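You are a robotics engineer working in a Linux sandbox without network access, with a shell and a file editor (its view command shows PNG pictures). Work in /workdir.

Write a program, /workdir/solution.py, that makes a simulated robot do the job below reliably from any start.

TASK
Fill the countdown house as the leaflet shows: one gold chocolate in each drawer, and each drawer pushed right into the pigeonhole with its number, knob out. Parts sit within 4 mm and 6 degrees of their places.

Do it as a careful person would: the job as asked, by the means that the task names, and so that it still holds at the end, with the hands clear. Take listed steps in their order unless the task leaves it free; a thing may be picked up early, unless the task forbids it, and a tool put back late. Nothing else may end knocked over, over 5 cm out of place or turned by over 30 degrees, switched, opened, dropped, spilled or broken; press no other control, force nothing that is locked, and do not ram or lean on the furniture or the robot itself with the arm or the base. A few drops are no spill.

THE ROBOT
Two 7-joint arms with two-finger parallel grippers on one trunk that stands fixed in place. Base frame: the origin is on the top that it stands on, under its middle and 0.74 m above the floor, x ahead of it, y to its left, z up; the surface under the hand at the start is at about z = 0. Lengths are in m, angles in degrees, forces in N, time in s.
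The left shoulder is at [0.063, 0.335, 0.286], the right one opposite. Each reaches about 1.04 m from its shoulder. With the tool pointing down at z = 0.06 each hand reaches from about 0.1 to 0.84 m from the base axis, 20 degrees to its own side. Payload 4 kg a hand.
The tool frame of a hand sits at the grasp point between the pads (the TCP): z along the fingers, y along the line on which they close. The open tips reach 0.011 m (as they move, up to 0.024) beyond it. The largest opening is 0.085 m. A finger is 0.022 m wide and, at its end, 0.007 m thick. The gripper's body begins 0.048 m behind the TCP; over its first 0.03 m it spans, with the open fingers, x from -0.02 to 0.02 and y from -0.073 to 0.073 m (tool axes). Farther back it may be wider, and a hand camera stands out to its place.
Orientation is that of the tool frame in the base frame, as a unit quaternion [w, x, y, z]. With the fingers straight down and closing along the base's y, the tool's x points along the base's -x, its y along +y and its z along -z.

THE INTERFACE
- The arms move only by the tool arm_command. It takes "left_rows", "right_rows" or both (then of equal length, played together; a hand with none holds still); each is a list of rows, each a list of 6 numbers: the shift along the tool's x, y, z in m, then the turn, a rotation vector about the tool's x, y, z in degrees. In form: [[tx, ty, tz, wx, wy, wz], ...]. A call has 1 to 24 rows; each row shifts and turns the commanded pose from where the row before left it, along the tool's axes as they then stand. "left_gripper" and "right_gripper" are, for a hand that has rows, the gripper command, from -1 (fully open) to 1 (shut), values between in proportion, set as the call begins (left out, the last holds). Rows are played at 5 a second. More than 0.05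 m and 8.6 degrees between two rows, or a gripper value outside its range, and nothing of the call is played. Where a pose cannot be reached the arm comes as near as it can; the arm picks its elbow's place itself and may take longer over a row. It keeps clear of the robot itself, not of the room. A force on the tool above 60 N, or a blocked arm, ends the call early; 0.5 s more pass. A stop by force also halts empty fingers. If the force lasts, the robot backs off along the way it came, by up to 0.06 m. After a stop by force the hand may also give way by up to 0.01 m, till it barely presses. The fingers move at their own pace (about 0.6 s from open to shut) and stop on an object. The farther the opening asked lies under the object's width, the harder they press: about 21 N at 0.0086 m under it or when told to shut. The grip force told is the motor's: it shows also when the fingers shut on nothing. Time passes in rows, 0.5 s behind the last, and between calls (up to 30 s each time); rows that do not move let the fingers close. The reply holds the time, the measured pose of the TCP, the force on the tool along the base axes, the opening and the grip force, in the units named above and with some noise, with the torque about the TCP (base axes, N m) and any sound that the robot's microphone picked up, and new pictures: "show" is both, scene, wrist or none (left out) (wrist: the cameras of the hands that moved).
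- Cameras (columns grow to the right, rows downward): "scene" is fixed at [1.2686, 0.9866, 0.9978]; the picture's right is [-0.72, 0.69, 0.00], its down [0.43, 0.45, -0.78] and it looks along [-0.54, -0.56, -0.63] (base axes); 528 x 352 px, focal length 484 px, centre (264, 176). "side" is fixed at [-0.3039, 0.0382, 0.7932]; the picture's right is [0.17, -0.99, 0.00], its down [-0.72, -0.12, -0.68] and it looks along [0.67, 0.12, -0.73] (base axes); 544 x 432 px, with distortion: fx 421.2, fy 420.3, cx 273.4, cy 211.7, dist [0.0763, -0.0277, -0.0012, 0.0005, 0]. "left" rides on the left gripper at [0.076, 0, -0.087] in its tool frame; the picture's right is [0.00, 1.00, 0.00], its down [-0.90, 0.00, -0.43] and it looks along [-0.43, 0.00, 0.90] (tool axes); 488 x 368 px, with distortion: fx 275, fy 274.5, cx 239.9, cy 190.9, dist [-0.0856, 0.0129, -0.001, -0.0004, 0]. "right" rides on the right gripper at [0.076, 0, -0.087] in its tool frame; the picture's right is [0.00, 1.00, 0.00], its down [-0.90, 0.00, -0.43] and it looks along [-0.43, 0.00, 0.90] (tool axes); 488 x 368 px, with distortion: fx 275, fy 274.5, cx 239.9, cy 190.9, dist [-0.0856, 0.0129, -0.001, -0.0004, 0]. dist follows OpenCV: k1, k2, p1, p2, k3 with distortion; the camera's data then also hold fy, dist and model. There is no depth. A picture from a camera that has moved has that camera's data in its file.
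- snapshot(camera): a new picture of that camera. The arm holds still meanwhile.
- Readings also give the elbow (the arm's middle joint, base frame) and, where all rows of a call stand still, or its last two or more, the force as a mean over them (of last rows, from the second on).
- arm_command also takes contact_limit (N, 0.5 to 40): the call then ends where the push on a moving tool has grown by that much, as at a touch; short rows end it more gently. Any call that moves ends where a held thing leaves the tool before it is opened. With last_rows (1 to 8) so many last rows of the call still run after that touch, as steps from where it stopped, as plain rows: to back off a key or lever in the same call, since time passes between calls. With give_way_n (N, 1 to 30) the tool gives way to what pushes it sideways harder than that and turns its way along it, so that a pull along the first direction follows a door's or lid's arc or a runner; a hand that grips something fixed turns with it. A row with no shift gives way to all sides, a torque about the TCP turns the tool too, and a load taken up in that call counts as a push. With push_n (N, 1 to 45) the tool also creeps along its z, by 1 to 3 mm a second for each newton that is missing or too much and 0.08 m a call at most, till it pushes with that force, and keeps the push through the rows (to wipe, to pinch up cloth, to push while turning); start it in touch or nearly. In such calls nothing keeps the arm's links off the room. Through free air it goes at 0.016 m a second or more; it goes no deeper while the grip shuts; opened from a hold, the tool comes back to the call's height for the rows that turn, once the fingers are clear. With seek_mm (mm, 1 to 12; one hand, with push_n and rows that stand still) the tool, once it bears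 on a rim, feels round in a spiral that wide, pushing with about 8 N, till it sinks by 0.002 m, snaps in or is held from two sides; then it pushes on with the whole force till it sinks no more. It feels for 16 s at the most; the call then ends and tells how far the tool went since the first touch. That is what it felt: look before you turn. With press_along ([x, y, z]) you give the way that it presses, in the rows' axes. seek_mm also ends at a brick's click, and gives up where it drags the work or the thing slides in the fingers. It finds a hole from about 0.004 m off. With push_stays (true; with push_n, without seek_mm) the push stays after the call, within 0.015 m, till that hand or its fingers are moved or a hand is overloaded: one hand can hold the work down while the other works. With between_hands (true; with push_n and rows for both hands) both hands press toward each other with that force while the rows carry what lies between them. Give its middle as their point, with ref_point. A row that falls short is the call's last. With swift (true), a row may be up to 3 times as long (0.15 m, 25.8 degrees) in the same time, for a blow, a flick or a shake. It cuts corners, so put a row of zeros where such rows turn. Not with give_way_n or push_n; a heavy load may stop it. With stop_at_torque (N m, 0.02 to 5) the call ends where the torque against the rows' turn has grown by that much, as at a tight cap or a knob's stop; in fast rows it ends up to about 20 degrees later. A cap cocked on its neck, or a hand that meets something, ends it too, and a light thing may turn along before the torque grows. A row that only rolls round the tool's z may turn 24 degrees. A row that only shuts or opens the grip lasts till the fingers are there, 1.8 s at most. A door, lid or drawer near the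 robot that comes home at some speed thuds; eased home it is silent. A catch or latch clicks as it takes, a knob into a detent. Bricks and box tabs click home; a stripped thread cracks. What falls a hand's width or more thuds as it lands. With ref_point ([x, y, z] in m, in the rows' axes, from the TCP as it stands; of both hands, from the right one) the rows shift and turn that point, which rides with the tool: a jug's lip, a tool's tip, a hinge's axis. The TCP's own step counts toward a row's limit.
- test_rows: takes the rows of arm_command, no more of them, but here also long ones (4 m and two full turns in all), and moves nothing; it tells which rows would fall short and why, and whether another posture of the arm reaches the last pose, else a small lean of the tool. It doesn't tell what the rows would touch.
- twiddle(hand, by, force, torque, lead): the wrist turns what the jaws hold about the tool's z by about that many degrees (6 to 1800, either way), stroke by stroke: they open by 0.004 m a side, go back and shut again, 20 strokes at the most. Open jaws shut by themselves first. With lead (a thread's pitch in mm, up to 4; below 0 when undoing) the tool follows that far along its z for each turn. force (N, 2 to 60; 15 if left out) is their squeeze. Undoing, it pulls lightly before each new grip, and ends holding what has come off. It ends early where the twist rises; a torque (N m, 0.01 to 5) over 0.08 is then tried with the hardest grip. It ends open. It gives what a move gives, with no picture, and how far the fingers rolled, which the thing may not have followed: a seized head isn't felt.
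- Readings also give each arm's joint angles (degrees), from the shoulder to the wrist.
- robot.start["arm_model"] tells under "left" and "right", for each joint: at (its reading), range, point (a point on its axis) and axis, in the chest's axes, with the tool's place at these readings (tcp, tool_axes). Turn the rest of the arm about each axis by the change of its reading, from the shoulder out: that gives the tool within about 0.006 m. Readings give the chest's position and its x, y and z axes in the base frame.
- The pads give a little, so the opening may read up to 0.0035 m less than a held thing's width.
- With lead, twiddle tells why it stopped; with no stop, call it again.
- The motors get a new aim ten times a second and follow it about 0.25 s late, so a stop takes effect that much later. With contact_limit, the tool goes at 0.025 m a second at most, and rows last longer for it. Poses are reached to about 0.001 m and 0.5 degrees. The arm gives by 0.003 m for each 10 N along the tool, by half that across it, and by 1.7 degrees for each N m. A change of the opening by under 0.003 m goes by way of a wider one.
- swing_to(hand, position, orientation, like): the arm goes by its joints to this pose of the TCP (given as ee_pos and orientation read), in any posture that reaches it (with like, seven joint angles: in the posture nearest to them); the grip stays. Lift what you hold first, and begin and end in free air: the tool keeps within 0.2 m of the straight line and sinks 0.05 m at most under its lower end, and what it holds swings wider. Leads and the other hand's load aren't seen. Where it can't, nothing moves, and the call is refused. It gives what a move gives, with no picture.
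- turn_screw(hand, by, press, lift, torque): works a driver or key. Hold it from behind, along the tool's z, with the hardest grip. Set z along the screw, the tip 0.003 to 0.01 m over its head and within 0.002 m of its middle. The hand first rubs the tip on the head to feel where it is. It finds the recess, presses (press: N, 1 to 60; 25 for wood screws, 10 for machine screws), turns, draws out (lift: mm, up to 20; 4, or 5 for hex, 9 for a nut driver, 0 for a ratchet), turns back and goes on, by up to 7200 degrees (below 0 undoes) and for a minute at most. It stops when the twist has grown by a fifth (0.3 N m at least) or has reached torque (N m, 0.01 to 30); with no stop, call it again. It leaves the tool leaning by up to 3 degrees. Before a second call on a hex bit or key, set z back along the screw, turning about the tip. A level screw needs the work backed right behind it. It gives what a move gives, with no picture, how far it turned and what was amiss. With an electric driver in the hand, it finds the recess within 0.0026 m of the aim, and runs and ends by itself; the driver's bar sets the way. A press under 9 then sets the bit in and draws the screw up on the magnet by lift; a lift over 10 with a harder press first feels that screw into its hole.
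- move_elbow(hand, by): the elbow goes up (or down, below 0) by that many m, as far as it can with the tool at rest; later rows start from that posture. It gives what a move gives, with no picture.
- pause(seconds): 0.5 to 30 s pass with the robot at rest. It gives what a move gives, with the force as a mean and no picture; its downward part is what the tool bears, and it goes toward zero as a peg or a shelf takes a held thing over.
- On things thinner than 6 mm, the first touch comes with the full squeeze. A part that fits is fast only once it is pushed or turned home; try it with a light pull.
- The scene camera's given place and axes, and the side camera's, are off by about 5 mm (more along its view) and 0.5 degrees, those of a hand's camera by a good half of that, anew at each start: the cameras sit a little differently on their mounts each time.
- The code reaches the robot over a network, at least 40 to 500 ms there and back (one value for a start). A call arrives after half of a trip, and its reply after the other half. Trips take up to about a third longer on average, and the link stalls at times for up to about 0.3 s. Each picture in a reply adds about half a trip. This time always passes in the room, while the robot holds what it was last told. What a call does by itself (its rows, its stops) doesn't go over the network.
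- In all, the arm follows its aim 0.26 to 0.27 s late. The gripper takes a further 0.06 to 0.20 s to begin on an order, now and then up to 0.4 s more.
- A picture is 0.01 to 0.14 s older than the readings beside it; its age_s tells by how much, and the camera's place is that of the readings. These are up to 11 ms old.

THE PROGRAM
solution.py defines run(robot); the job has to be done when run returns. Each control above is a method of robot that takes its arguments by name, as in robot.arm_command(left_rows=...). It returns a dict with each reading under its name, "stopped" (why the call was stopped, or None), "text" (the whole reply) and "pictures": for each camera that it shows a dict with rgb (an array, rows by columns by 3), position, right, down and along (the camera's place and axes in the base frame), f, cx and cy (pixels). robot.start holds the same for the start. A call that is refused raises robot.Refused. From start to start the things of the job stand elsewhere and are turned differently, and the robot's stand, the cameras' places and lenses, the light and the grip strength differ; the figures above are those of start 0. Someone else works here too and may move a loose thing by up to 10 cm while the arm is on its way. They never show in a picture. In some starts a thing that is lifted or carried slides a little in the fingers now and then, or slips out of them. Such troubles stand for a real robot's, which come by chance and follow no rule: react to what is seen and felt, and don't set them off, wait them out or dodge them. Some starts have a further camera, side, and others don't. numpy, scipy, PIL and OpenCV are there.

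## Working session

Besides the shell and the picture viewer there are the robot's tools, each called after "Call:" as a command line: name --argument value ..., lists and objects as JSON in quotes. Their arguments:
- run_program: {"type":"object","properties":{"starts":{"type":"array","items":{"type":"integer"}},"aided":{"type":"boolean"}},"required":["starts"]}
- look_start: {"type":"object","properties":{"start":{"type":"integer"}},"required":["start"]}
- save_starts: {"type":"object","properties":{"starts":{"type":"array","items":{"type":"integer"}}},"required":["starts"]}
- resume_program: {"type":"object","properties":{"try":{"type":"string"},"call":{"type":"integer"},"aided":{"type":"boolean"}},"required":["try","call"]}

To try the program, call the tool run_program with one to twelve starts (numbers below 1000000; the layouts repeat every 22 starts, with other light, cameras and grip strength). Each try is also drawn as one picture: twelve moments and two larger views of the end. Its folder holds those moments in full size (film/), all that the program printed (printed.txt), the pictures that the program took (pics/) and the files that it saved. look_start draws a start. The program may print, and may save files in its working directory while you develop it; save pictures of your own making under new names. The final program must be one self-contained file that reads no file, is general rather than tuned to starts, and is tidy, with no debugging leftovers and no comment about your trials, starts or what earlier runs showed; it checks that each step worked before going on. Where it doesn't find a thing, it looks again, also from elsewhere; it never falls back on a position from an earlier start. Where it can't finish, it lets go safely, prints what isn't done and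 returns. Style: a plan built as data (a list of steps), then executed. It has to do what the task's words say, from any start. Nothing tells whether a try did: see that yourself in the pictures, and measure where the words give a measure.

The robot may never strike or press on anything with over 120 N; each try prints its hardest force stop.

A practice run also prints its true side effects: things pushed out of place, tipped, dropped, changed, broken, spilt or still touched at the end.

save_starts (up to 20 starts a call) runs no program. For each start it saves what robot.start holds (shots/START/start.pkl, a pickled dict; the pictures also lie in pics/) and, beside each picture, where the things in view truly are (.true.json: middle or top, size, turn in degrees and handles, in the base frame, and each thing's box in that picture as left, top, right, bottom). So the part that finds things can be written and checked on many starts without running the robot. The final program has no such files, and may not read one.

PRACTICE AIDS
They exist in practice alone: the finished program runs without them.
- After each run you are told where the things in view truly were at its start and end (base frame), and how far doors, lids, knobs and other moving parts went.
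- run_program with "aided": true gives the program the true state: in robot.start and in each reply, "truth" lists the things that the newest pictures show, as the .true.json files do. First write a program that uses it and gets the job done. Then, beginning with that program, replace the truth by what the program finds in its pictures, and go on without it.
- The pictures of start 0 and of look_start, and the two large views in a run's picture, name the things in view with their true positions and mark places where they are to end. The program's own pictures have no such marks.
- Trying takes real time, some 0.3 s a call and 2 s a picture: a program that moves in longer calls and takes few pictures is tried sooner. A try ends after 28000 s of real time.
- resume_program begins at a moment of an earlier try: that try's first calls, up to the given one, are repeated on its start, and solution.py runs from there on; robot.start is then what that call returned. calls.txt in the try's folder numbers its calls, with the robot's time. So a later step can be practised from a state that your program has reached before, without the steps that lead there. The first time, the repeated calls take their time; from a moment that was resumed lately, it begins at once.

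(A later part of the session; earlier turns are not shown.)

```bash
cd /workdir; cat src/p3_vision.py
```

```text
# ---------------------------------------------------------------- pictures

def camera_pose(picture):
    pose = shift(*picture["position"])
    axes = np.array([picture["right"], picture["down"], picture["along"]], float).T
    pose[:3, :3] = Rotation.from_matrix(axes).as_matrix()
    return pose


class View:
    """A picture and its camera. `mount` corrects the camera's given place."""

    def __init__(self, picture, mount=np.eye(4), opening=None):
        self.given = camera_pose(picture)
        self.pose = self.given @ mount
        self.doubt = 0.008 if opening is None else 0.0      # a fixed camera is placed roughly
        self.focal = np.array([picture["f"], picture.get("fy", picture["f"])], float)
        self.centre = np.array([picture["cx"], picture["cy"]], float)
        self.lens = np.array(picture.get("dist", np.zeros(5)), float)
        self.image = cv2.GaussianBlur(np.asarray(picture["rgb"], np.float32), (0, 0), 0.6)
        self.hsv = cv2.cvtColor(self.image / 255, cv2.COLOR_RGB2HSV)
        table = self.image[self.matching("table")]
        if len(table) > 5000:
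            tint = np.median(table, axis=0)
            self.hsv = cv2.cvtColor(self.image * (TABLE_TINT * tint[1] / tint / 255), cv2.COLOR_RGB2HSV)
        self.cache = {}
        clear = np.zeros(self.image.shape[:2], np.uint8)
        clear[3:-3, 3:-3] = 1
        for corners in fingers(opening).corners() if opening is not None else ():
            pixels = self.pixels(apply(inverse(CAMERA @ mount), corners))
            outline = cv2.convexHull(pixels.round().astype(np.int32))
            cv2.fillConvexPoly(clear, outline, 0)
            cv2.polylines(clear, [outline], True, 0, 9)
        self.clear = clear.astype(np.float32)

    @property
    def eye(self):
        return self.pose[:3, 3]

    def pixels(self, points):
        """Project points given in the camera's axes."""
        flat = np.clip(points[..., :2] / np.maximum(points[..., 2:], 1e-3), -1.4, 1.4)
        x, y = flat[..., 0], flat[..., 1]
        k1, k2, p1, p2, k3 = self.lens
        r2 = x * x + y * y
        gain = 1 + r2 * (k1 + r2 * (k2 + r2 * k3))
        bent = np.stack([x * gain + 2 * p1 * x * y + p2 * (r2 + 2 * x * x),
                         y * gain + p1 * (r2 + 2 * y * y) + 2 * p2 * x * y], axis=-1)
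        return bent * self.focal + self.centre

    def project(self, points):
        return self.pixels(apply(inverse(self.pose), points))

    def at_height(self, pixels, height):
        """Where the rays through these pixels meet a level plane."""
        pixels = (np.reshape(pixels, (-1, 1, 2)) - self.centre) / self.focal
        flat = cv2.undistortPoints(pixels, np.eye(3), self.lens)[:, 0]
        rays = np.c_[flat, np.ones(len(flat))] @ self.pose[:3, :3].T
        return self.eye + rays * ((height - self.eye[2]) / np.minimum(rays[:, 2:], -1e-3))

    def scale(self, point):
        """Pixels per metre at a point."""
        return self.focal[0] / max(apply(inverse(self.pose), point)[2], 0.02)

    @staticmethod
    def read(image, pixels):
        columns = np.clip(np.rint(pixels[..., 0]), 0, image.shape[1] - 1).astype(int)
        rows = np.clip(np.rint(pixels[..., 1]), 0, image.shape[0] - 1).astype(int)
        return image[rows, columns]

    def shows(self, points, hiders=NOTHING):
        """Which of the points lie in the picture, clear of the fingers and of these blocks."""
        return (self.read(self.clear, self.project(points)) > 0) & ~hiders.hide(points, self.eye)

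    def matching(self, name):
        low, high, least, most, light = PAINT[name]
        hue, saturation, value = np.moveaxis(self.hsv, -1, 0)
        return (((hue - low) % 360 <= high - low) & (value >= light)
                & (saturation >= least) & (saturation <= most))

    def paint(self, name):
        if name not in self.cache:
            allowed = self.clear - self.paint("table") if name == "white" else self.clear
            self.cache[name] = allowed * self.matching(name)
        return self.cache[name]

    def blobs(self, name, height, least, most):
        """Middles of the patches of a paint with an area in this range, largest first."""
        mask = cv2.morphologyEx(self.paint(name), cv2.MORPH_CLOSE, np.ones((3, 3)))
        found = []
        for outline in cv2.findContours(mask.astype(np.uint8), cv2.RETR_EXTERNAL,
                                        cv2.CHAIN_APPROX_SIMPLE)[0]:
            moments = cv2.moments(cv2.convexHull(outline))
            if moments["m00"] < 12:
                continue
            middle = self.at_height(np.array([moments["m10"], moments["m01"]]) / moments["m00"],
                                    height)[0]
            area = cv2.contourArea(outline) / self.scale(middle) ** 2
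            if least <= area <= most and np.linalg.norm(middle[:2]) < 1.15:
                found.append((area, middle))
        return [middle for _, middle in sorted(found, key=lambda blob: -blob[0])]

    def edge_maps(self, blur):
        """How strong an edge is at each pixel, for eight directions of its normal."""
        level = max(0, int(round(2 * np.log2(max(blur, 0.7) / 0.7))))
        if level not in self.cache:
            sigma = 0.7 * 2 ** (level / 2)
            smooth = cv2.GaussianBlur(np.sqrt(self.image + 10), (0, 0), sigma)
            gx, gy = (cv2.Sobel(smooth, cv2.CV_32F, *way) * np.float32((sigma + 0.5) / 8)
                      for way in ((1, 0), (0, 1)))
            xx, xy, yy = (np.einsum("ijk,ijk->ij", a, b) for a, b in ((gx, gx), (gx, gy), (gy, gy)))
            across = [np.sqrt(np.abs(xx * np.cos(a) ** 2 + xy * np.sin(2 * a) + yy * np.sin(a) ** 2),
                              dtype=np.float32) for a in np.arange(8) * np.pi / 8]
            maps = np.maximum(np.array(across) - np.roll(across, 4, axis=0), 0)
            self.cache[level] = maps / (maps + 0.8) * self.clear
        return self.cache[level]

    def normals(self, points, ways):
        pixels = self.project(points)
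        along = unit(self.project(points + ways * MM) - pixels)
        return pixels, along[:, ::-1] * (1, -1)

    def nearest_edges(self, pixels, normals, reach):
        """The offset along each normal to a strong edge close by, and that edge's strength."""
        offsets = np.arange(-reach - 1, reach + 1.01, 0.25)
        profile = 0
        for aside in (-1.5, 0, 1.5):
            line = (pixels + normals[:, ::-1] * (aside, -aside))[:, None]
            line = (line + normals[:, None] * offsets[:, None]).astype(np.float32)
            profile = profile + cv2.remap(self.image, line[..., 0], line[..., 1], cv2.INTER_CUBIC,
                                          borderMode=cv2.BORDER_REPLICATE) / 3
        slope = np.linalg.norm(profile[:, 4:] - profile[:, :-4], axis=-1)
        before, here, after, offsets = slope[:, :-2], slope[:, 1:-1], slope[:, 2:], offsets[3:-3]
        merit = ((here >= before) & (here > after)) * here * np.exp(-(offsets / reach) ** 2)
        best = np.arange(len(merit)), merit.argmax(axis=1)
        bend = np.minimum(before[best] - 2 * here[best] + after[best], -1e-6)
        found = offsets[best[1]] + 0.125 * np.clip((before[best] - after[best]) / bend, -1, 1)
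        return found, here[best] * (merit[best] > 0)


# ---------------------------------------------------------------- fitting shapes to pictures

LEVEL = (20, 20, 0, 0, 0, 20)       # how freely a pose may change, in mm and degrees
FREE = (20, 20, 20, 20, 20, 20)
FAINT = 4.0                         # the weakest edge that counts, in grey levels per pixel


class Sighting:
    """A shape's edge points at a pose, paired with the edges that a picture shows there."""

    def __init__(self, view, shape, pose, reach, hiders=NOTHING):
        points, ways = shape.edges(apply(inverse(pose), view.eye))
        seen = view.shows(apply(pose, points), hiders)
        self.view, self.points, self.share = view, points[seen], seen.mean()
        self.pixels = self.normals = np.zeros((0, 2))
        self.offsets = self.weights = np.zeros(0)
        if seen.any():
            self.pixels, self.normals = view.normals(apply(pose, self.points),
                                                     ways[seen] @ pose[:3, :3].T)
            self.offsets, strength = view.nearest_edges(self.pixels, self.normals, reach)
            self.weights = (strength > FAINT) * np.minimum(strength / 20, 1)

    def misfit(self, pose, camera):
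        pixels = self.view.pixels(apply(inverse(camera) @ pose, self.points))
        return (((pixels - self.pixels) * self.normals).sum(axis=1) - self.offsets) * self.weights

    def support(self):
        """The share of the edge points in sight that have an edge right at them."""
        return ((np.abs(self.offsets) < 1.0) & (self.weights > 0)).sum() / max(len(self.points), 8)


def solve(misfit, values, freedom):
    """Robust least squares; `freedom` tells how far from zero each value is likely to be."""
    values, freedom = np.array(values, float), np.array(freedom, float)
    free = np.flatnonzero(freedom)
    errors = misfit(values)
    slopes = np.array([(misfit(values + step) - errors) / 0.01
                       for step in np.eye(len(values))[free] * 0.01]).T
    prior, change = 1 / freedom[free] ** 2, np.zeros(len(free))
    for width in (3.0, 1.5, 0.8, 0.5, 0.5):
        weighted = slopes.T / (1 + ((errors + slopes @ change) / width) ** 2)
        change = -np.linalg.solve(weighted @ slopes + np.diag(prior),
                                  weighted @ errors + prior * values[free])
    values[free] += change
    return values


def refine(view, shape, pose, hiders=NOTHING, freedom=LEVEL, pivot=None, reaches=(3, 2, 1.5, 1.5)):
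    """Move a pose, in the axes of `pivot`, till the shape's edges lie on those of the picture."""
    pivot = shift(*pose[:3, 3]) if pivot is None else pivot

    def moved(six):
        return pivot @ nudge(six) @ inverse(pivot) @ pose

    six = np.zeros(6)
    for reach in reaches:
        sighting = Sighting(view, shape, moved(six), reach, hiders)
        if len(sighting.points) < 8:
            break
        six = solve(lambda values: sighting.misfit(moved(values), view.pose), six, freedom)
    return moved(six)


def paint_counts(view, shape, pose, moves, hiders=NOTHING):
    """For each paint of a shape and each move of it, how many points have it and how many show."""
    counts = []
    for name, points in shape.paints(apply(inverse(pose), view.eye)):
        points = apply(pose, points)
        pixels = view.project(points[~hiders.hide(points, view.eye)] + moves[:, None])
        counts.append([view.read(image, pixels).sum(axis=1) for image in (view.paint(name), view.clear)])
    return np.swapaxes(counts, 0, 1)


def paint_merit(hits, seen):
    shares = (hits + 1) / (seen + 2.5)
    return 0.7 * shares[0] + 0.3 * shares[1:].sum(axis=0)


def best_move(view, shape, pose, step, count, hiders=NOTHING, plane=np.eye(4)):
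    """Slide a pose over a grid in the x and y of `plane`; the best score and the pose that has it."""
    moves = grid(*[np.arange(-count, count + 1) * step / MM] * 2, (0,)) @ plane[:3, :3].T
    points, ways = shape.edges(apply(inverse(pose), view.eye))
    thin = max(1, len(points) // 70)
    points, ways = apply(pose, points[::thin]), ways[::thin] @ pose[:3, :3].T
    normals = view.normals(points, ways)[1]
    way = np.rint(np.arctan2(normals[:, 1], normals[:, 0]) / np.pi * 8).astype(int) % 8
    maps = view.edge_maps(0.45 * step * view.scale(pose[:3, 3]))
    pixels = np.clip(np.rint(view.project(points + moves[:, None])), 0,
                     (maps.shape[2] - 1, maps.shape[1] - 1)).astype(int)
    scores = (2 * maps[way, pixels[..., 1], pixels[..., 0]].mean(axis=1)
              + 1.4 * paint_merit(*paint_counts(view, shape, pose, moves, hiders)))
    return scores.max(), shift(*moves[scores.argmax()]) @ pose


class Find:
    """A pose of a shape, and how well a picture bears it out."""

    def __init__(self, view, shape, pose, hiders=NOTHING):
        sighting = Sighting(view, shape, pose, 1.5, hiders)
        self.pose, self.share, self.support = pose, sighting.share, sighting.support()
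        hits, seen = paint_counts(view, shape, pose, np.zeros((1, 3)), hiders)[..., 0]
        self.paint = hits.sum() / max(seen.sum(), 4)
        self.merit = self.support + paint_merit(hits, seen)

    def holds(self, support=0.65, share=0.6):
        return self.support >= support and self.share >= share and self.paint >= 0.55


def search(view, shape, poses, middle, step, count, spin, hiders=NOTHING, keep=4):
    """The best find near any of these poses, which lie `spin` degrees apart."""
    rough = sorted((best_move(view, shape, pose, step, count, hiders) for pose in poses),
                   key=lambda tried: -tried[0])
    kept = []
    for _, pose in rough:
        if len(kept) < keep and all(apart(pose, other)[1] > 2.5 * spin for other in kept):
            kept.append(pose)
    finds = []
    for pose in kept:
        for part in (0.4, 0.16):
            pose = max((best_move(view, shape, spun(pose, middle, k * part * spin), part * step, 2,
                                  hiders) for k in (-1, 0, 1)), key=lambda tried: tried[0])[1]
        finds.append(Find(view, shape, refine(view, shape, pose, hiders), hiders))
    return max(finds, key=lambda find: find.merit)


def all_round(place, middle, spin, rest=np.eye(4), span=360):
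    """Poses that put the point `middle` of a thing resting so over a place, at every yaw."""
    x, y, _ = apply(rest, middle)
    return [on_table(*place[:2], yaw) @ shift(-x, -y) @ rest for yaw in np.arange(0, span, spin)]


def best_of(finds, *limits):
    finds = [find for find in finds if find.holds(*limits)]
    return max(finds, key=lambda find: find.merit) if finds else None


# The height and area of a large thing's red patch, and the point of the thing below it.
LANDMARKS = {"house": (0.17, 0.0035, 0.05, (0, -0.018, 0)),
             "leaflet": (0.03, 0.0008, 0.008, (0.145, 0.018, 0))}


def find_landmark(view, name, hiders=NOTHING):
    height, least, most, middle = LANDMARKS[name]
    finds = [search(view, SHAPES[name], all_round(place, middle, 6), middle, 0.011, 6, 6, hiders)
             for place in view.blobs("red", height, least, most)[:4]]
    return best_of(finds, 0.5, 0.45)


def resting(rotation):
    """The pose of a drawer that is turned so and touches the table."""
    return raised(rotation, -SHAPES["red"].blocks.at(rotation).corners()[..., 2].min())


UPRIGHT = [np.eye(4)]
TIPPED = [resting(rotation) for rotation in (turn(y=90), turn(y=-90), turn(x=-90), turn(x=184),
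                                             turn(x=131))]


def find_drawer(view, colour, rests=UPRIGHT, hiders=NOTHING):
    finds = []
    for place in view.blobs(colour, 0.024, 0.0005, 0.008)[:3]:
        if hiders.hide(place, view.eye)[0]:
            continue
        for rest in rests:
            finds.append(search(view, SHAPES[colour], all_round(place, DRAWER_MIDDLE, 10, rest),
                                DRAWER_MIDDLE, 0.004, 3, 10, hiders))
    return best_of(finds)


def find_again(view, name, pose, hiders=NOTHING, turns=(0,)):
    """The best find close to where a thing was last seen."""
    middle = apply(inverse(pose), apply(pose, SHAPES[name].blocks.poses[:, :3, 3]).mean(axis=0))
    step, spin = (0.004, 8) if name in COLOURS else (0.008, 3)
    poses = [spun(pose, middle, angle + k * spin) for angle in turns for k in (-1, 0, 1)]
    return search(view, SHAPES[name], poses, middle, step, 4, spin, hiders, len(turns))


def find_held(view, shape, pose, tool):
    """A thing in the fingers, which may have slid and turned between the pads."""
    pads = tool @ shift(z=0.015) @ turn(x=90)
    freedom = (4, 4, 2, 0, 0, 0) if shape is CHOCOLATE else (4, 4, 2, 2, 2, 6)
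    find = Find(view, shape, refine(view, shape, pose, NOTHING, freedom, pads))
    if find.support > 0.88:
        return find
    rough = [best_move(view, shape, pads @ turn(z=angle) @ inverse(pads) @ pose, 0.002, 6,
                       plane=pads) for angle in ((0,) if shape is CHOCOLATE else range(-30, 31, 3))]
    finds = [Find(view, shape, refine(view, shape, pose, NOTHING, freedom, pads))
             for _, pose in sorted(rough, key=lambda tried: -tried[0])[:4]]
    return max([find] + finds, key=lambda find: find.merit)


def find_chocolate(view, pose, hiders=NOTHING):
    pose = best_move(view, CHOCOLATE, pose, 0.0015, 4, hiders)[1]
    pose = refine(view, CHOCOLATE, pose, hiders, (20, 20, 0, 0, 0, 0))
    return Find(view, CHOCOLATE, pose, hiders)


def find_chocolates(view, hiders=NOTHING):
    """Poses of the loose chocolates in sight, on the tray or on the table."""
    poses = []
    for place in view.blobs("gold", 0.014, 0.00025, 0.0008):
        around = view.project(grid((-20, 0, 20), (-20, 0, 20), (0,)) + place * (1, 1, 0))
        white, table = (view.read(view.paint(name), around).sum() for name in ("white", "table"))
        if white + table >= 3 and not hiders.hide(place, view.eye)[0]:
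            find = find_chocolate(view, shift(*place[:2], TRAY_FLOOR * (white >= table)), hiders)
            if find.holds(0.65, 0.7):
                poses.append(find.pose)
    return poses


def calibrate(seen):
    """A hand camera's place on its mount, from (view, name, pose, hiders) of things on the table."""
    start = {name: pose for _, name, pose, _ in seen}
    views = list(dict.fromkeys(view for view, *_ in seen))
    freedom = (4, 4, 4, 0.4, 0.4, 0.4) + (1, 1, 1, 0.1, 0.1, 0.1) * len(views) + LEVEL * len(start)
    values = np.zeros(len(freedom))

    def placed(values):
        mount, *moves = map(nudge, values.reshape(-1, 6))
        return ({view: view.given @ mount @ move for view, move in zip(views, moves)},
                {name: start[name] @ move for name, move in zip(start, moves[len(views):])})

    def misfit(values):
        cameras, poses = placed(values)
        return np.concatenate([sighting.misfit(poses[name], cameras[sighting.view])
                               for name, sighting in sightings])

    for _ in range(3):
        sightings = [(name, Sighting(view, SHAPES[name], pose, 1.5, hiders))
                     for view, name, pose, hiders in seen]
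        values = solve(misfit, solve(misfit, values, freedom), freedom)
        cameras, poses = placed(values)
        for view in views:
            view.pose = cameras[view]
        seen = [(view, name, poses[name], hiders) for view, name, _, hiders in seen]
    return nudge(values[:6])
```

```bash
cd /workdir; cat src/p4_world.py src/p5_arms.py
```

```text
# ---------------------------------------------------------------- what is known of the table

TABLE = boxes(((-2000, 2000), (-2000, 2000), (-500, 0)))
CELL, CELLS, CORNER = 0.01, (130, 170), np.array([-0.2, -0.85])


def shape_of(name):
    return SHAPES[name.split()[0]]


def upright(pose):
    return pose[2, 2] > 0.98


class World:
    """Where the things were last seen, and which parts of the table are bare."""

    def __init__(self):
        self.poses = {}             # of the things that stand on the table
        self.blur = {}              # how far off each of these poses may be
        self.filled = {}            # the chocolate's pose in each filled drawer
        self.housed = set()
        self.numbers = itertools.count()
        self.bare = np.zeros(CELLS, bool)

    def chocolates(self):
        return [name for name in self.poses if name.startswith("chocolate")]

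    def forget(self, name):
        self.poses.pop(name, None)

    @contextmanager
    def supposing(self, name, pose):
        poses = self.poses
        self.poses = {**poses, name: pose}
        yield
        self.poses = poses

    def hole(self, colour):
        return self.poses["house"] @ pigeonhole(colour)

    def solids(self, *spared):
        poses = dict(self.poses)
        if "house" in poses:
            poses.update({colour: self.hole(colour) for colour in self.housed})
        return sum((shape_of(name).blocks.at(pose) for name, pose in poses.items()
                    if name not in spared), NOTHING)

    def is_bare(self, points):
        cells = np.rint((points[:, :2] - CORNER) / CELL).astype(int)
        return self.bare[tuple(np.clip(cells, 0, np.subtract(CELLS, 1)).T)].all()

    def blur_of(self, view, pose):
        return max(view.doubt, 1 / view.scale(pose[:3, 3]))

    def note(self, name, pose, blur):
        """Take a pose unless a sharper picture has shown the thing at that same place."""
        if name in self.poses and blur > 1.5 * self.blur[name]:
            if apart(pose, self.poses[name])[0] < 3 * blur + 3 * MM:
                return
        self.poses[name], self.blur[name] = pose, blur

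    def observe(self, view, hiders=NOTHING, held=None):
        for name in ("house", "leaflet") + COLOURS:
            if name not in self.housed and name != held:
                self.follow(view, name, hiders + self.solids(name))
        self.follow_chocolates(view, hiders + self.solids(*self.chocolates()))
        cells = np.argwhere(np.ones(CELLS))
        points = np.c_[cells * CELL + CORNER, np.zeros(len(cells))]
        seen = np.flatnonzero(view.shows(points))
        seen = seen[~(hiders + self.solids()).grown(0.004 + view.doubt).hide(points[seen], view.eye)]
        if not view.doubt:
            self.bare.flat[seen] = view.read(view.paint("table"), view.project(points[seen]))

    def follow(self, view, name, hiders):
        """Bring a thing's pose up to date, or forget it where its place is seen to be empty."""
        known, share = self.poses.get(name), 0
        if known is not None:
            share = Sighting(view, SHAPES[name], known, 1.5, hiders).share
        if share >= 0.6:
            blur = self.blur_of(view, known)
            turns = (0,)
            if blur < 0.8 * self.blur[name] and self.blur[name] > (1 if name in COLOURS else 4) * MM:
                turns = (0, 90, 180, 270) if name in COLOURS else (0, 180)
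            find = find_again(view, name, known, hiders, turns)
            if find.holds(0.55, 0.55):
                return self.note(name, find.pose, blur)
        if name in COLOURS:
            find = find_drawer(view, name, UPRIGHT, hiders)
        else:
            find = find_landmark(view, name, hiders) if known is None or share > 0.8 else None
        if find and (known is None or share > 0.8 or find.support > 0.75):
            self.note(name, find.pose, self.blur_of(view, find.pose))
        elif share > 0.8 and not view.doubt:
            self.forget(name)

    def follow_chocolates(self, view, hiders):
        unseen = self.chocolates()
        for pose in find_chocolates(view, hiders):
            same = [name for name in unseen if apart(pose, self.poses[name])[0] < 0.026]
            name = same[0] if same else f"chocolate {next(self.numbers)}"
            unseen = [other for other in unseen if other != name]
            self.note(name, pose, self.blur_of(view, pose))
        for name in unseen if not view.doubt else ():
            find = Find(view, CHOCOLATE, self.poses[name], hiders)
            if find.share > 0.9 and find.paint < 0.4:
                self.forget(name)


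# ---------------------------------------------------------------- the arms

SAFE_HEIGHT = 0.34          # of the tool point, for a swing above all things
JOINT_MARGIN = 9
WRIST = 0.31                # from the wrist's middle to the tool point
MAST = rod((0, 0, 0), (-0.16, 0, 1.0), 0.03) + boxes(((-60, 70), (-75, 75), (0, 130)))


class Setback(Exception):
    """A step did not work out; it is tried anew after another look."""


def pointing(azimuth, tilt=0.0):
    """The tool with its camera toward an azimuth and its fingers tilted that way from down."""
    return turn(z=azimuth) @ turn(x=180) @ turn(y=tilt)


def looking(target, azimuth, tilt, distance):
    """The tool pose that has a target in the middle of the picture's part above the fingers."""
    spot = apply(CAMERA, unit(np.array([0, -0.25, 1])) * distance)
    return shift(*target) @ pointing(azimuth, tilt) @ shift(*-spot)


@dataclass
class Leg:
    """A stretch of the tool's way, and what the hand and its load must keep clear of on it."""

    poses: list
    opening: float
    obstacles: Blocks
    margin: float = 2 * MM
    load: Blocks = NOTHING

    def gap(self):
        steps = self.poses[:1] + between(self.poses, 0.015)
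        hand = fingers(self.opening) + HAND_BODY.grown(5 * MM)
        return min(hand.at(steps).gap(self.obstacles + TABLE),
                   self.load.at(steps).gap(self.obstacles)) - self.margin


class Arm:
    """The model of an arm, to try out moves before they are made."""

    def __init__(self, start, side):
        model = start["arm_model"][side]
        chest = shift(*start["chest position"])
        chest[:3, :3] = np.transpose(start["chest axes"])
        self.zero, self.range = np.array(model["at"]), np.array(model["range"])
        self.points = apply(chest, model["point"])
        self.axes = unit(np.array(model["axis"]) @ chest[:3, :3].T)
        self.tool = chest @ shift(*model["tcp"])
        self.tool[:3, :3] = chest[:3, :3] @ Rotation.from_matrix(
            np.transpose(model["tool_axes"])).as_matrix()
        self.twists = np.zeros((7, 4, 4))
        self.twists[:, :3, :3] = np.cross(np.eye(3), self.axes[:, None])
        self.twists[:, :3, 3] = np.cross(self.points, self.axes)
        self.shoulder, elbow, wrist = self.points[[1, 3, 5]]
        upper, fore = unit(elbow - self.shoulder), unit(wrist - elbow)
        self.rods = {2: rod(self.shoulder + 0.16 * upper, elbow + 0.05 * upper, 0.05),
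                     4: rod(elbow, wrist + 0.04 * fore, 0.045),
                     5: rod(wrist, apply(self.tool, (0, 0, -0.17)), 0.042)}
        self.column = rod(self.points[0] * (1, 1, 0), self.points[0] * (1, 1, 0) + 0.33 * UP, 0.052)
        self.park = shift(self.shoulder[0] + 0.34, self.shoulder[1], 0.45) @ pointing(0)
        self.parked = next(self.postures(self.park))

    def frames(self, posture):
        """How each link has moved from where the model shows it."""
        angles = np.radians(posture - self.zero)[:, None, None]
        turns = (np.eye(4) + self.twists * np.sin(angles)
                 + self.twists @ self.twists * (1 - np.cos(angles)))
        return np.array(list(itertools.accumulate(turns, np.matmul)))

    def links(self, postures):
        frames = np.array([self.frames(posture) for posture in postures])
        return sum((link.at(frames[:, joint]) for joint, link in self.rods.items()), NOTHING)

    def body(self, posture):
        hand = (HAND_BODY + fingers(0.085)).at(self.frames(posture)[6] @ self.tool)
        return self.links([posture]) + hand

    def reach(self, pose, posture, swivel=None):
        """The posture for a pose that is nearest to the given one; `swivel` sets the elbow aside."""
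        aside = unit(np.cross(UP, apply(pose, (0, 0, -WRIST)) - self.shoulder))
        for _ in range(40):
            frames = self.frames(posture)
            tool = frames[6] @ self.tool
            axes = (frames[:, :3, :3] @ self.axes[..., None])[..., 0]
            points = (frames[:, :3, :3] @ self.points[..., None])[..., 0] + frames[:, :3, 3]
            twist = cv2.Rodrigues(pose[:3, :3] @ tool[:3, :3].T)[0][:, 0]
            error = np.r_[pose[:3, 3] - tool[:3, 3], 0.3 * twist]
            slopes = np.c_[np.cross(axes, tool[:3, 3] - points), 0.3 * axes].T
            if swivel is not None:
                error = np.r_[error, swivel - (points[3] - self.shoulder) @ aside]
                lever = np.cross(axes, points[3] - points) @ aside
                slopes = np.vstack([slopes, lever * (np.arange(7) < 3)])
            if np.linalg.norm(error) < 0.5 * MM:
                return posture
            change = np.degrees(slopes.T @ np.linalg.solve(
                slopes @ slopes.T + 3e-4 * np.eye(len(error)), error))
            posture = posture + change * min(1, 25 / np.abs(change).max())
        return None

    def allows(self, posture):
        return (posture is not None
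                and (np.abs(posture - self.range.mean(axis=1)) < np.ptp(self.range, axis=1) / 2
                     - JOINT_MARGIN).all())

    def postures(self, pose):
        """Postures with the elbow up that reach a pose, the plainest first."""
        wrist = apply(pose, (0, 0, -WRIST)) - self.shoulder
        ahead = np.cross(self.axes[1], UP)
        azimuth = np.degrees(np.arctan2(wrist[1], wrist[0]) - np.arctan2(ahead[1], ahead[0]))
        seed = np.array([wrap(self.zero[0] + azimuth * self.axes[0, 2]), 25, 0, 80, 0, 70, 0])
        for flip in (False, True):
            for swivel in (0, 0.07, -0.07, 0.14, -0.14, 0.21, -0.21):
                posture = self.reach(pose, seed, swivel)
                if posture is not None and flip:
                    other = posture * (1, 1, 1, 1, 1, -1, 1) + (0, 0, 0, 0, 180, 0, 180)
                    posture = self.reach(pose, other, swivel)
                if posture is not None and self.allows(wrap(posture)):
                    yield wrap(posture)

    def follow(self, poses, posture, obstacles):
        """Whether the arm gets through these poses, within its joints' ranges and clear of things."""
        path = [posture]
        for pose in between(poses):
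            path.append(self.reach(pose, path[-1]))
            if not self.allows(path[-1]) or np.abs(path[-1] - path[-2]).max() > 25:
                return False
        upper = self.rods[2].at([inverse(frames[6] @ self.tool) @ frames[2]
                                 for frames in map(self.frames, path)])
        return min(self.links(path).gap(obstacles + TABLE), upper.gap(HAND_BODY)) > 0.008

    def aloft(self, pose):
        """The pose set upright, raised above all things and at a distance that suits the arm."""
        tilt = np.degrees(np.arccos(np.clip(-pose[2, 2], -1, 1)))
        top = turn(*unit(np.cross(UP, pose[:3, 2])) * tilt) @ pose
        outward = (apply(pose, (0, 0, -WRIST)) - self.shoulder) * (1, 1, 0)
        top[:3, 3] = self.shoulder + unit(outward) * np.clip(np.linalg.norm(outward), 0.27, 0.55)
        top[2, 3] = SAFE_HEIGHT
        return top


class Hand:
    """Commands and readings of one hand. `reading` is shared with the other hand."""

    def __init__(self, robot, reading, side):
        self.robot, self.reading, self.side = robot, reading, side
        self.arm = Arm(robot.start, side)
        self.mount = None           # of its camera, once that is calibrated
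        self.carry = None           # what it is carrying
        self.trail = []             # the poses it has gone through with that

    @property
    def pose(self):
        w, x, y, z = self.reading[f"{self.side}_orientation"]
        pose = shift(*self.reading[f"{self.side}_ee_pos"])
        pose[:3, :3] = Rotation.from_quat([x, y, z, w]).as_matrix()
        return pose

    @property
    def posture(self):
        return np.array(self.reading[f"{self.side}_joint angles"], float)

    @property
    def opening(self):
        return self.reading[f"{self.side}_opening"]

    def holds(self, grip):
        return (-0.004 < self.opening - grip.width < 0.003
                and self.reading[f"{self.side}_grip_force"] > 4)

    def call(self, control, **arguments):
        try:
            self.reading.update(control(**arguments))
        except self.robot.Refused as refusal:
            raise Setback(f"a move was refused: {refusal}") from None
        return self.reading["stopped"]

    def play(self, rows, opening=None, touch=None):
        arguments = {f"{self.side}_rows": rows}
        if opening is not None:
            arguments[f"{self.side}_gripper"] = float(np.clip(1 - opening / 0.0425, -1, 1))
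        if touch is not None:
            arguments["contact_limit"] = touch
        return self.call(self.robot.arm_command, **arguments)

    def grip(self, opening):
        self.play([[0.0] * 6] * 2, opening)

    def glide(self, poses, stride=0.04, opening=None, touch=None):
        """Go through poses on straight lines; tells why the move stopped early, if it did."""
        steps = [self.pose] + between([self.pose] + poses, stride)
        rows = [np.r_[(inverse(a) @ b)[:3, 3], turn_between(a, b)].tolist()
                for a, b in zip(steps, steps[1:])]
        for first in range(0, len(rows), 24):
            if stopped := self.play(rows[first:first + 24], opening, touch):
                self.trail += steps[:np.argmin([apart(step, self.pose)[0] for step in steps])]
                return stopped
        self.trail += steps
        return None

    def move(self, *poses, **manner):
        self.arrived(poses[-1], self.glide(list(poses), **manner))

    def swing(self, pose, posture):
        x, y, z, w = Rotation.from_matrix(pose[:3, :3]).as_quat().tolist()
        self.arrived(pose, self.call(self.robot.swing_to, hand=self.side, orientation=[w, x, y, z],
                                     position=pose[:3, 3].tolist(), like=posture.tolist()))

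    def arrived(self, pose, stopped):
        distance, angle = apart(self.pose, pose)
        if stopped or distance > 6 * MM or angle > 3:
            raise Setback(stopped or f"the {self.side} hand fell short of its aim")

    def view(self):
        picture = self.robot.snapshot(camera=self.side)["pictures"][self.side]
        return View(picture, np.eye(4) if self.mount is None else self.mount, self.opening)
```

```bash
cd /workdir; cat src/p6_station.py src/p7_plans.py
```

```text
# ---------------------------------------------------------------- the robot at its table

class Station:
    """The two hands and what they know: looking around, and getting to places safely."""

    def __init__(self, robot):
        self.robot, self.world = robot, World()
        reading = dict(robot.start)
        self.hands = [Hand(robot, reading, side) for side in HANDS]
        self.busy = None            # the hand that moved last

    def other(self, hand):
        return self.hands[hand is self.hands[0]]

    def fixtures(self, hand):
        """What a hand must avoid besides the things: the robot itself and the room behind them."""
        idle = self.other(hand).arm
        blocks = MAST + hand.arm.column + idle.column + idle.body(idle.parked)
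        facing = [pose[:3, 1] for name, pose in self.world.poses.items()
                  if name in ("house", "leaflet")]
        if facing:
            back = unit(np.sum(facing, axis=0))
            limit = max(arm.shoulder @ back for arm in (hand.arm, idle)) + 0.16
            frame = shift(*back * limit) @ turn(z=np.degrees(np.arctan2(back[1], back[0])))
            blocks += boxes(((0, 500), (-1500, 1500), (0, 1500)), frame=frame)
        return blocks

    def room(self, hand, *spared):
        return self.world.solids(*spared) + self.fixtures(hand)

    def posture_through(self, hand, legs, room):
        """A posture at the first pose of these legs from which the arm gets through all of them."""
        poses = [pose for leg in legs for pose in leg.poses]
        return next((posture for posture in hand.arm.postures(poses[0])
                     if hand.arm.follow(poses, posture, room)), None)

    def robot_blocks(self, *spared):
        return sum((hand.arm.column + (NOTHING if hand in spared else hand.arm.body(hand.posture))
                    for hand in self.hands), MAST)

    def rise(self, hand):
        """Draw a hand out from among the things, by the way that has the most room."""
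        pose = hand.pose
        if pose[2, 3] < SAFE_HEIGHT - 0.01:
            room = self.room(hand)
            ways = [[clear, hand.arm.aloft(clear)] for clear in (
                pose, pose @ shift(z=-0.04), raised(pose, 0.05), raised(pose, 0.15))]
            hand.move(*max(ways, key=lambda way: round(Leg(
                between([pose] + way, 0.015)[1:] or way, hand.opening, room).gap(), 2)))

    def park(self, hand):
        if apart(hand.pose, hand.arm.park)[0] > 0.01:
            self.rise(hand)
            hand.swing(hand.arm.park, hand.arm.parked)

    def swing(self, hand, pose, posture):
        self.park(self.other(hand))
        self.rise(hand)
        self.busy = hand
        hand.swing(pose, posture)

    def look(self, hand, held=None, load=NOTHING):
        view = hand.view()
        view.hiders = self.robot_blocks(hand) + load
        self.world.observe(view, view.hiders, held)
        return view

    def visit(self, hand, poses):
        """Take a picture from the first of these poses that the hand can get to."""
        room = self.room(hand)
        for pose in poses:
            top = hand.arm.aloft(pose) if pose[2, 3] < SAFE_HEIGHT else pose
            leg = Leg([top, pose], hand.opening, room, 0.025)
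            posture = self.posture_through(hand, [leg], room) if leg.gap() >= 0 else None
            if posture is not None:
                self.swing(hand, top, posture)
                if top is not pose:
                    hand.move(pose)
                return self.look(hand)
        return None

    def look_at(self, target, distance=0.45, aside=0):
        """Look down on a place with the nearer hand."""
        for hand in sorted(self.hands, key=lambda hand: np.linalg.norm(hand.arm.shoulder - target)):
            x, y, _ = target - hand.arm.shoulder
            ahead = np.degrees(np.arctan2(y, x)) + aside
            view = self.visit(hand, (looking(target, ahead + angle, tilt, distance)
                                     for angle in (0, 40, -40) for tilt in (12, 25, 0, -15, 38)))
            if view:
                return view
        return None

    def calibrate(self, hand):
        """Find where a hand's camera sits, from pictures of the same things from all round."""
        house, seen = self.world.poses["house"], []
        target = apply(house, (0, -0.1, 0.05))
        outward = (target - hand.arm.shoulder) * (1, 1, 0)
        target = target - unit(outward) * max(np.linalg.norm(outward) - 0.46, 0)
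        for azimuth in yaw_of(house) + np.array([90, 0, 270, 180]):
            view = self.visit(hand, (looking(target, azimuth + angle, tilt, 0.36)
                                     for angle in (0, 25, -25, 45) for tilt in (15, 30, 0)))
            for name, pose in self.world.poses.items() if view else ():
                hiders = view.hiders + self.world.solids(name)
                if name in COLOURS + ("house",) and Find(view, SHAPES[name], pose, hiders).share > 0.5:
                    find = find_again(view, name, pose, hiders)
                    if find.holds(0.65, 0.5):
                        seen.append((view, name, find.pose, hiders))
        if len({id(view) for view, *_ in seen}) < 2:
            raise Setback(f"too little was seen to calibrate the {hand.side} camera")
        hand.mount = calibrate(seen)


# ---------------------------------------------------------------- carrying things

@dataclass
class Grip:
    """A hold on a thing: the tool's pose in the thing's frame, and the opening there."""

    tool: np.ndarray
    width: float
    play: float             # how much wider the fingers come
    squeeze: float          # how much narrower they are told to shut
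    cost: float = 0.0

    @classmethod
    def at(cls, tips, attitude, width, *rest):
        return cls(shift(*tips) @ attitude @ shift(z=-fingertip(width)), width, *rest)

    def approach(self, pose):
        """The tool's poses on its way to a thing: to look, close by, and round it."""
        grasp = pose @ self.tool
        hover = grasp @ shift(z=-0.062)
        return [raised(hover, max(0, 0.092 - hover[2, 3])), grasp @ shift(z=-0.028), grasp]


@dataclass
class Carry:
    """How a hand takes a thing to a goal. `ending` leads from a pose for a look to that goal."""

    hand: Hand
    name: str
    grip: Grip
    ending: list
    height: float = 0.0
    detour: tuple = (0, 0, 0)
    posture: np.ndarray = None

    def way(self, start):
        lifted, lead = raised(start, self.height), self.ending[0]
        over = raised(lead, max(0, self.height - lead[2, 3]))
        return [lifted, shift(*self.detour) @ blend(lifted, over, 0.5), over, lead]


CARRY_WAYS = [(0.02, 0), (0.02, 0.08), (0.056, 0), (0.056, 0.08), (0.056, 0.16), (0.1, 0), (0.1, 0.16),
              (0.28, 0)]            # heights, and detours away from the house's front
PUSH_OPENING = 0.022
CHOCOLATE_PLACE = shift(*DRAWER_MIDDLE[:2], DRAWER_FLOOR)


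def knob_grip(azimuth, tilt):
    slant = np.radians(abs(tilt))
    tips = np.array([0, -1 - 11 * np.cos(slant), 5 + 11 * np.sin(slant)]) * MM
    return Grip.at(tips, pointing(azimuth, tilt), KNOB_WIDTH, 0.02, 0.014)


def drawer_grips():
    """Holds from above: across the drawer, along it, or on one of its walls."""
    holds = [((0, y, 20), 90, DRAWER_WIDTH, abs(y - 28) / 10) for y in (28, 18, 39)]
    holds += [((0, 28.5, 26), 0, DRAWER_LENGTH, 1.5), ((0, 55.5, 25), 0, 0.003, 5)]
    holds += [((x, 28.5, 25), 90, 0.003, 4) for x in (-23.5, 23.5)]
    for (tips, azimuth, width, cost), flip, tilt in itertools.product(
            holds, (0, 180), (0, 18, -18, 33, -33)):
        yield Grip.at(np.multiply(tips, MM), pointing(azimuth + flip, tilt), width, 0.011, 0.009,
                      cost + abs(tilt) / 15)


def chocolate_grip(azimuth, tilt):
    return Grip.at((0, 0, 0.005), pointing(azimuth, tilt), 2 * CHOCOLATE.RADIUS, 0.016, 0.009)


def in_hole(hole, out, up):
    return hole @ shift(0, -out * MM, up * MM)


class Planner(Station):
    """Chooses hands, holds and ways, by trying them out on the models."""

    @staticmethod
    def serves(hand, pose, grip, room):
        """Whether a hand can hold a thing at this pose at all."""
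        return (Leg([pose @ grip.tool], grip.width, room, MM).gap() >= 0
                and next(hand.arm.postures(pose @ grip.tool), None) is not None)

    def rehearse(self, carry, start=None):
        """The carry with a way and a posture that do for all of it, or None."""
        hand, grip, blocks = carry.hand, carry.grip, shape_of(carry.name).blocks
        start = self.world.poses[carry.name] if start is None else start
        room, load = self.room(hand, carry.name), blocks.at(inverse(grip.tool))
        if not all(self.serves(hand, pose, grip, room) for pose in (start, carry.ending[-1])):
            return None
        approach, retreat = grip.approach(start), grip.approach(carry.ending[-1])[::-1]
        taking = [Leg([hand.arm.aloft(approach[0]), approach[0]], grip.width + grip.play, room, 0.008),
                  Leg(approach, grip.width + grip.play, room)]
        leaving = [Leg([pose @ grip.tool for pose in carry.ending], grip.width, room, MM),
                   Leg(retreat + [hand.arm.aloft(retreat[-1])], grip.width + 0.004, room, MM)]
        if any(leg.gap() < 0 for leg in taking[::-1] + leaving):
            return None
        for height, detour in CARRY_WAYS:
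            carry = replace(carry, height=height, detour=-detour * self.world.poses["house"][:3, 1])
            way = [pose @ grip.tool for pose in carry.way(start)]
            moving = [Leg([approach[-1], way[0]], grip.width, room, -0.5 * MM, load),
                      Leg(way, grip.width, room, 0.007, load)]
            if all(leg.gap() >= 0 for leg in moving):
                carry.posture = self.posture_through(hand, taking + moving + leaving, room)
                return None if carry.posture is None else carry
        return None

    def first(self, carries, start=None):
        return next(filter(None, (self.rehearse(carry, start) for carry in carries)), None)

    def hands_for(self, pose):
        return sorted(self.hands, key=lambda hand: np.linalg.norm(hand.arm.shoulder - pose[:3, 3]))

    def plan_slide(self, colour, start):
        """The steeper the hold on the knob, the sooner the camera would meet the house."""
        hole = self.world.hole(colour)
        return self.first((Carry(hand, colour, knob_grip(90, tilt),
                                 [in_hole(hole, 70, 3.5), in_hole(hole, out, 1.5)])
                           for tilt, out in ((55, 0), (47, 0), (41, 12), (35, 20))
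                           for hand in self.hands_for(start)), start)

    def plan_push(self, colour):
        """A hand, its posture, and its way for pushing a drawer home with open fingers round the knob."""
        hole = self.world.hole(colour)
        for slant, hand in itertools.product(((90, 55), (90, 47), (270, -30), (270, -40)),
                                             sorted(self.hands, key=lambda hand: hand is not self.busy)):
            way = [in_hole(hole, out, up) @ knob_grip(*slant).tool for out, up in ((75, 30), (45, 0), (-1, 0))]
            room = self.room(hand, colour)
            legs = [Leg([hand.arm.aloft(way[0])] + way, PUSH_OPENING, room, 0)]
            if legs[0].gap() >= 0 and (posture := self.posture_through(hand, legs, room)) is not None:
                return hand, posture, knob_grip(*slant), way
        raise Setback(f"no hand can push the {colour} drawer home")

    def release(self, drawer, grip):
        """The way that takes a held chocolate as deep into a drawer as the fingers can go."""
        place = shift(*(drawer @ CHOCOLATE_PLACE)[:3, 3])
        walls = SHAPES["red"].blocks.at(drawer)
        height = next(height for height in np.arange(0.004, 0.06, MM) if fingers(
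            grip.width + 0.004).at(raised(place, height) @ grip.tool).gap(walls) > 1.2 * MM)
        back = -unit((place @ grip.tool)[:3, 0] * (1, 1, 0)) * 0.04
        above = raised(place, 0.053)
        return [shift(*back) @ above, above, raised(place, height)]

    def plan_fill(self, colour, drawer):
        world, ways = self.world, []
        with world.supposing(colour, drawer):
            for hand, tilt, side in itertools.product(self.hands, (0, 14, -14, 26, -26), (0, 180)):
                grip = chocolate_grip(yaw_of(drawer) + side, tilt)
                ending = self.release(drawer, grip)
                if self.serves(hand, ending[-1], grip, self.room(hand)):
                    ways.append((hand, tilt, yaw_of(drawer) + side, ending))

            def cost(choice):
                name, spin, (hand, tilt, _, _) = choice
                return (abs(tilt) / 4 + abs(spin) / 40 + 8 * apart(world.poses[name], drawer)[0]
                        + 2 * (hand is not self.busy))

            for name, spin, (hand, tilt, azimuth, ending) in sorted(itertools.product(
                    world.chocolates(), (0, 40, -40, 80, -80, 120, -120), ways), key=cost):
                carry = self.rehearse(Carry(hand, name, chocolate_grip(azimuth - spin, tilt),
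                                            [pose @ turn(z=spin) for pose in ending]))
                if carry:
                    return carry
        return None

    def effort(self, colour, pose):
        """How far and high things must be carried to fill a drawer that stands so and slide it in."""
        slide = upright(pose) and self.plan_slide(colour, pose)
        fill = slide and (slide if colour in self.world.filled else self.plan_fill(colour, pose))
        if not fill:
            return np.inf
        return apart(pose, self.world.hole(colour))[0] + 3 * (slide.height + fill.height)

    def spots(self, colour):
        """Bare places in front of the house, the handiest for a drawer first."""
        house, hole = self.world.poses["house"], pigeonhole(colour)
        spots = itertools.product(np.arange(-0.3, 0.31, 0.03), np.arange(-0.17, -0.38, -0.02), (0, 35, -35))
        others = self.world.solids(colour)
        for spot in sorted(spots, key=lambda spot: np.hypot(spot[0] - hole[0, 3], spot[1] + 0.2)
                           + abs(spot[2]) * MM):
            pose = house @ on_table(*spot)
            if (self.world.is_bare(grid(range(-35, 36, 10), range(-35, 76, 10), (0,), pose))
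                    and SHAPES[colour].blocks.at(pose).gap(others) > 0.025):
                yield pose

    def plan_staging(self, colour):
        """A carry that takes a drawer to where the rest takes less effort, if there is one."""
        effort = self.effort(colour, self.world.poses[colour])
        if effort < 0.42:
            return None
        goals = (pose for pose in self.spots(colour) if self.effort(colour, pose) < effort - 0.15)
        return next(filter(None, (self.plan_fetch(colour, goal) for goal in itertools.islice(goals, 4))),
                    None)

    def plan_fetch(self, colour, goal):
        start, others = self.world.poses[colour], self.world.solids(colour)

        def cost(grip):
            gap = Leg(grip.approach(start)[1:], grip.width + grip.play, others).gap()
            return grip.cost + max(0, 0.005 - gap) / MM

        def ending(grip):
            above = raised(goal, 0.03)
            back = -unit((goal @ grip.tool)[:3, 0] * (1, 1, 0)) * 0.05
            return [shift(*back) @ raised(goal, 0.056), above, goal]

        return self.first(Carry(hand, colour, grip, ending(grip))
                          for grip in sorted(drawer_grips(), key=cost)
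                          for hand in self.hands_for(start))
```

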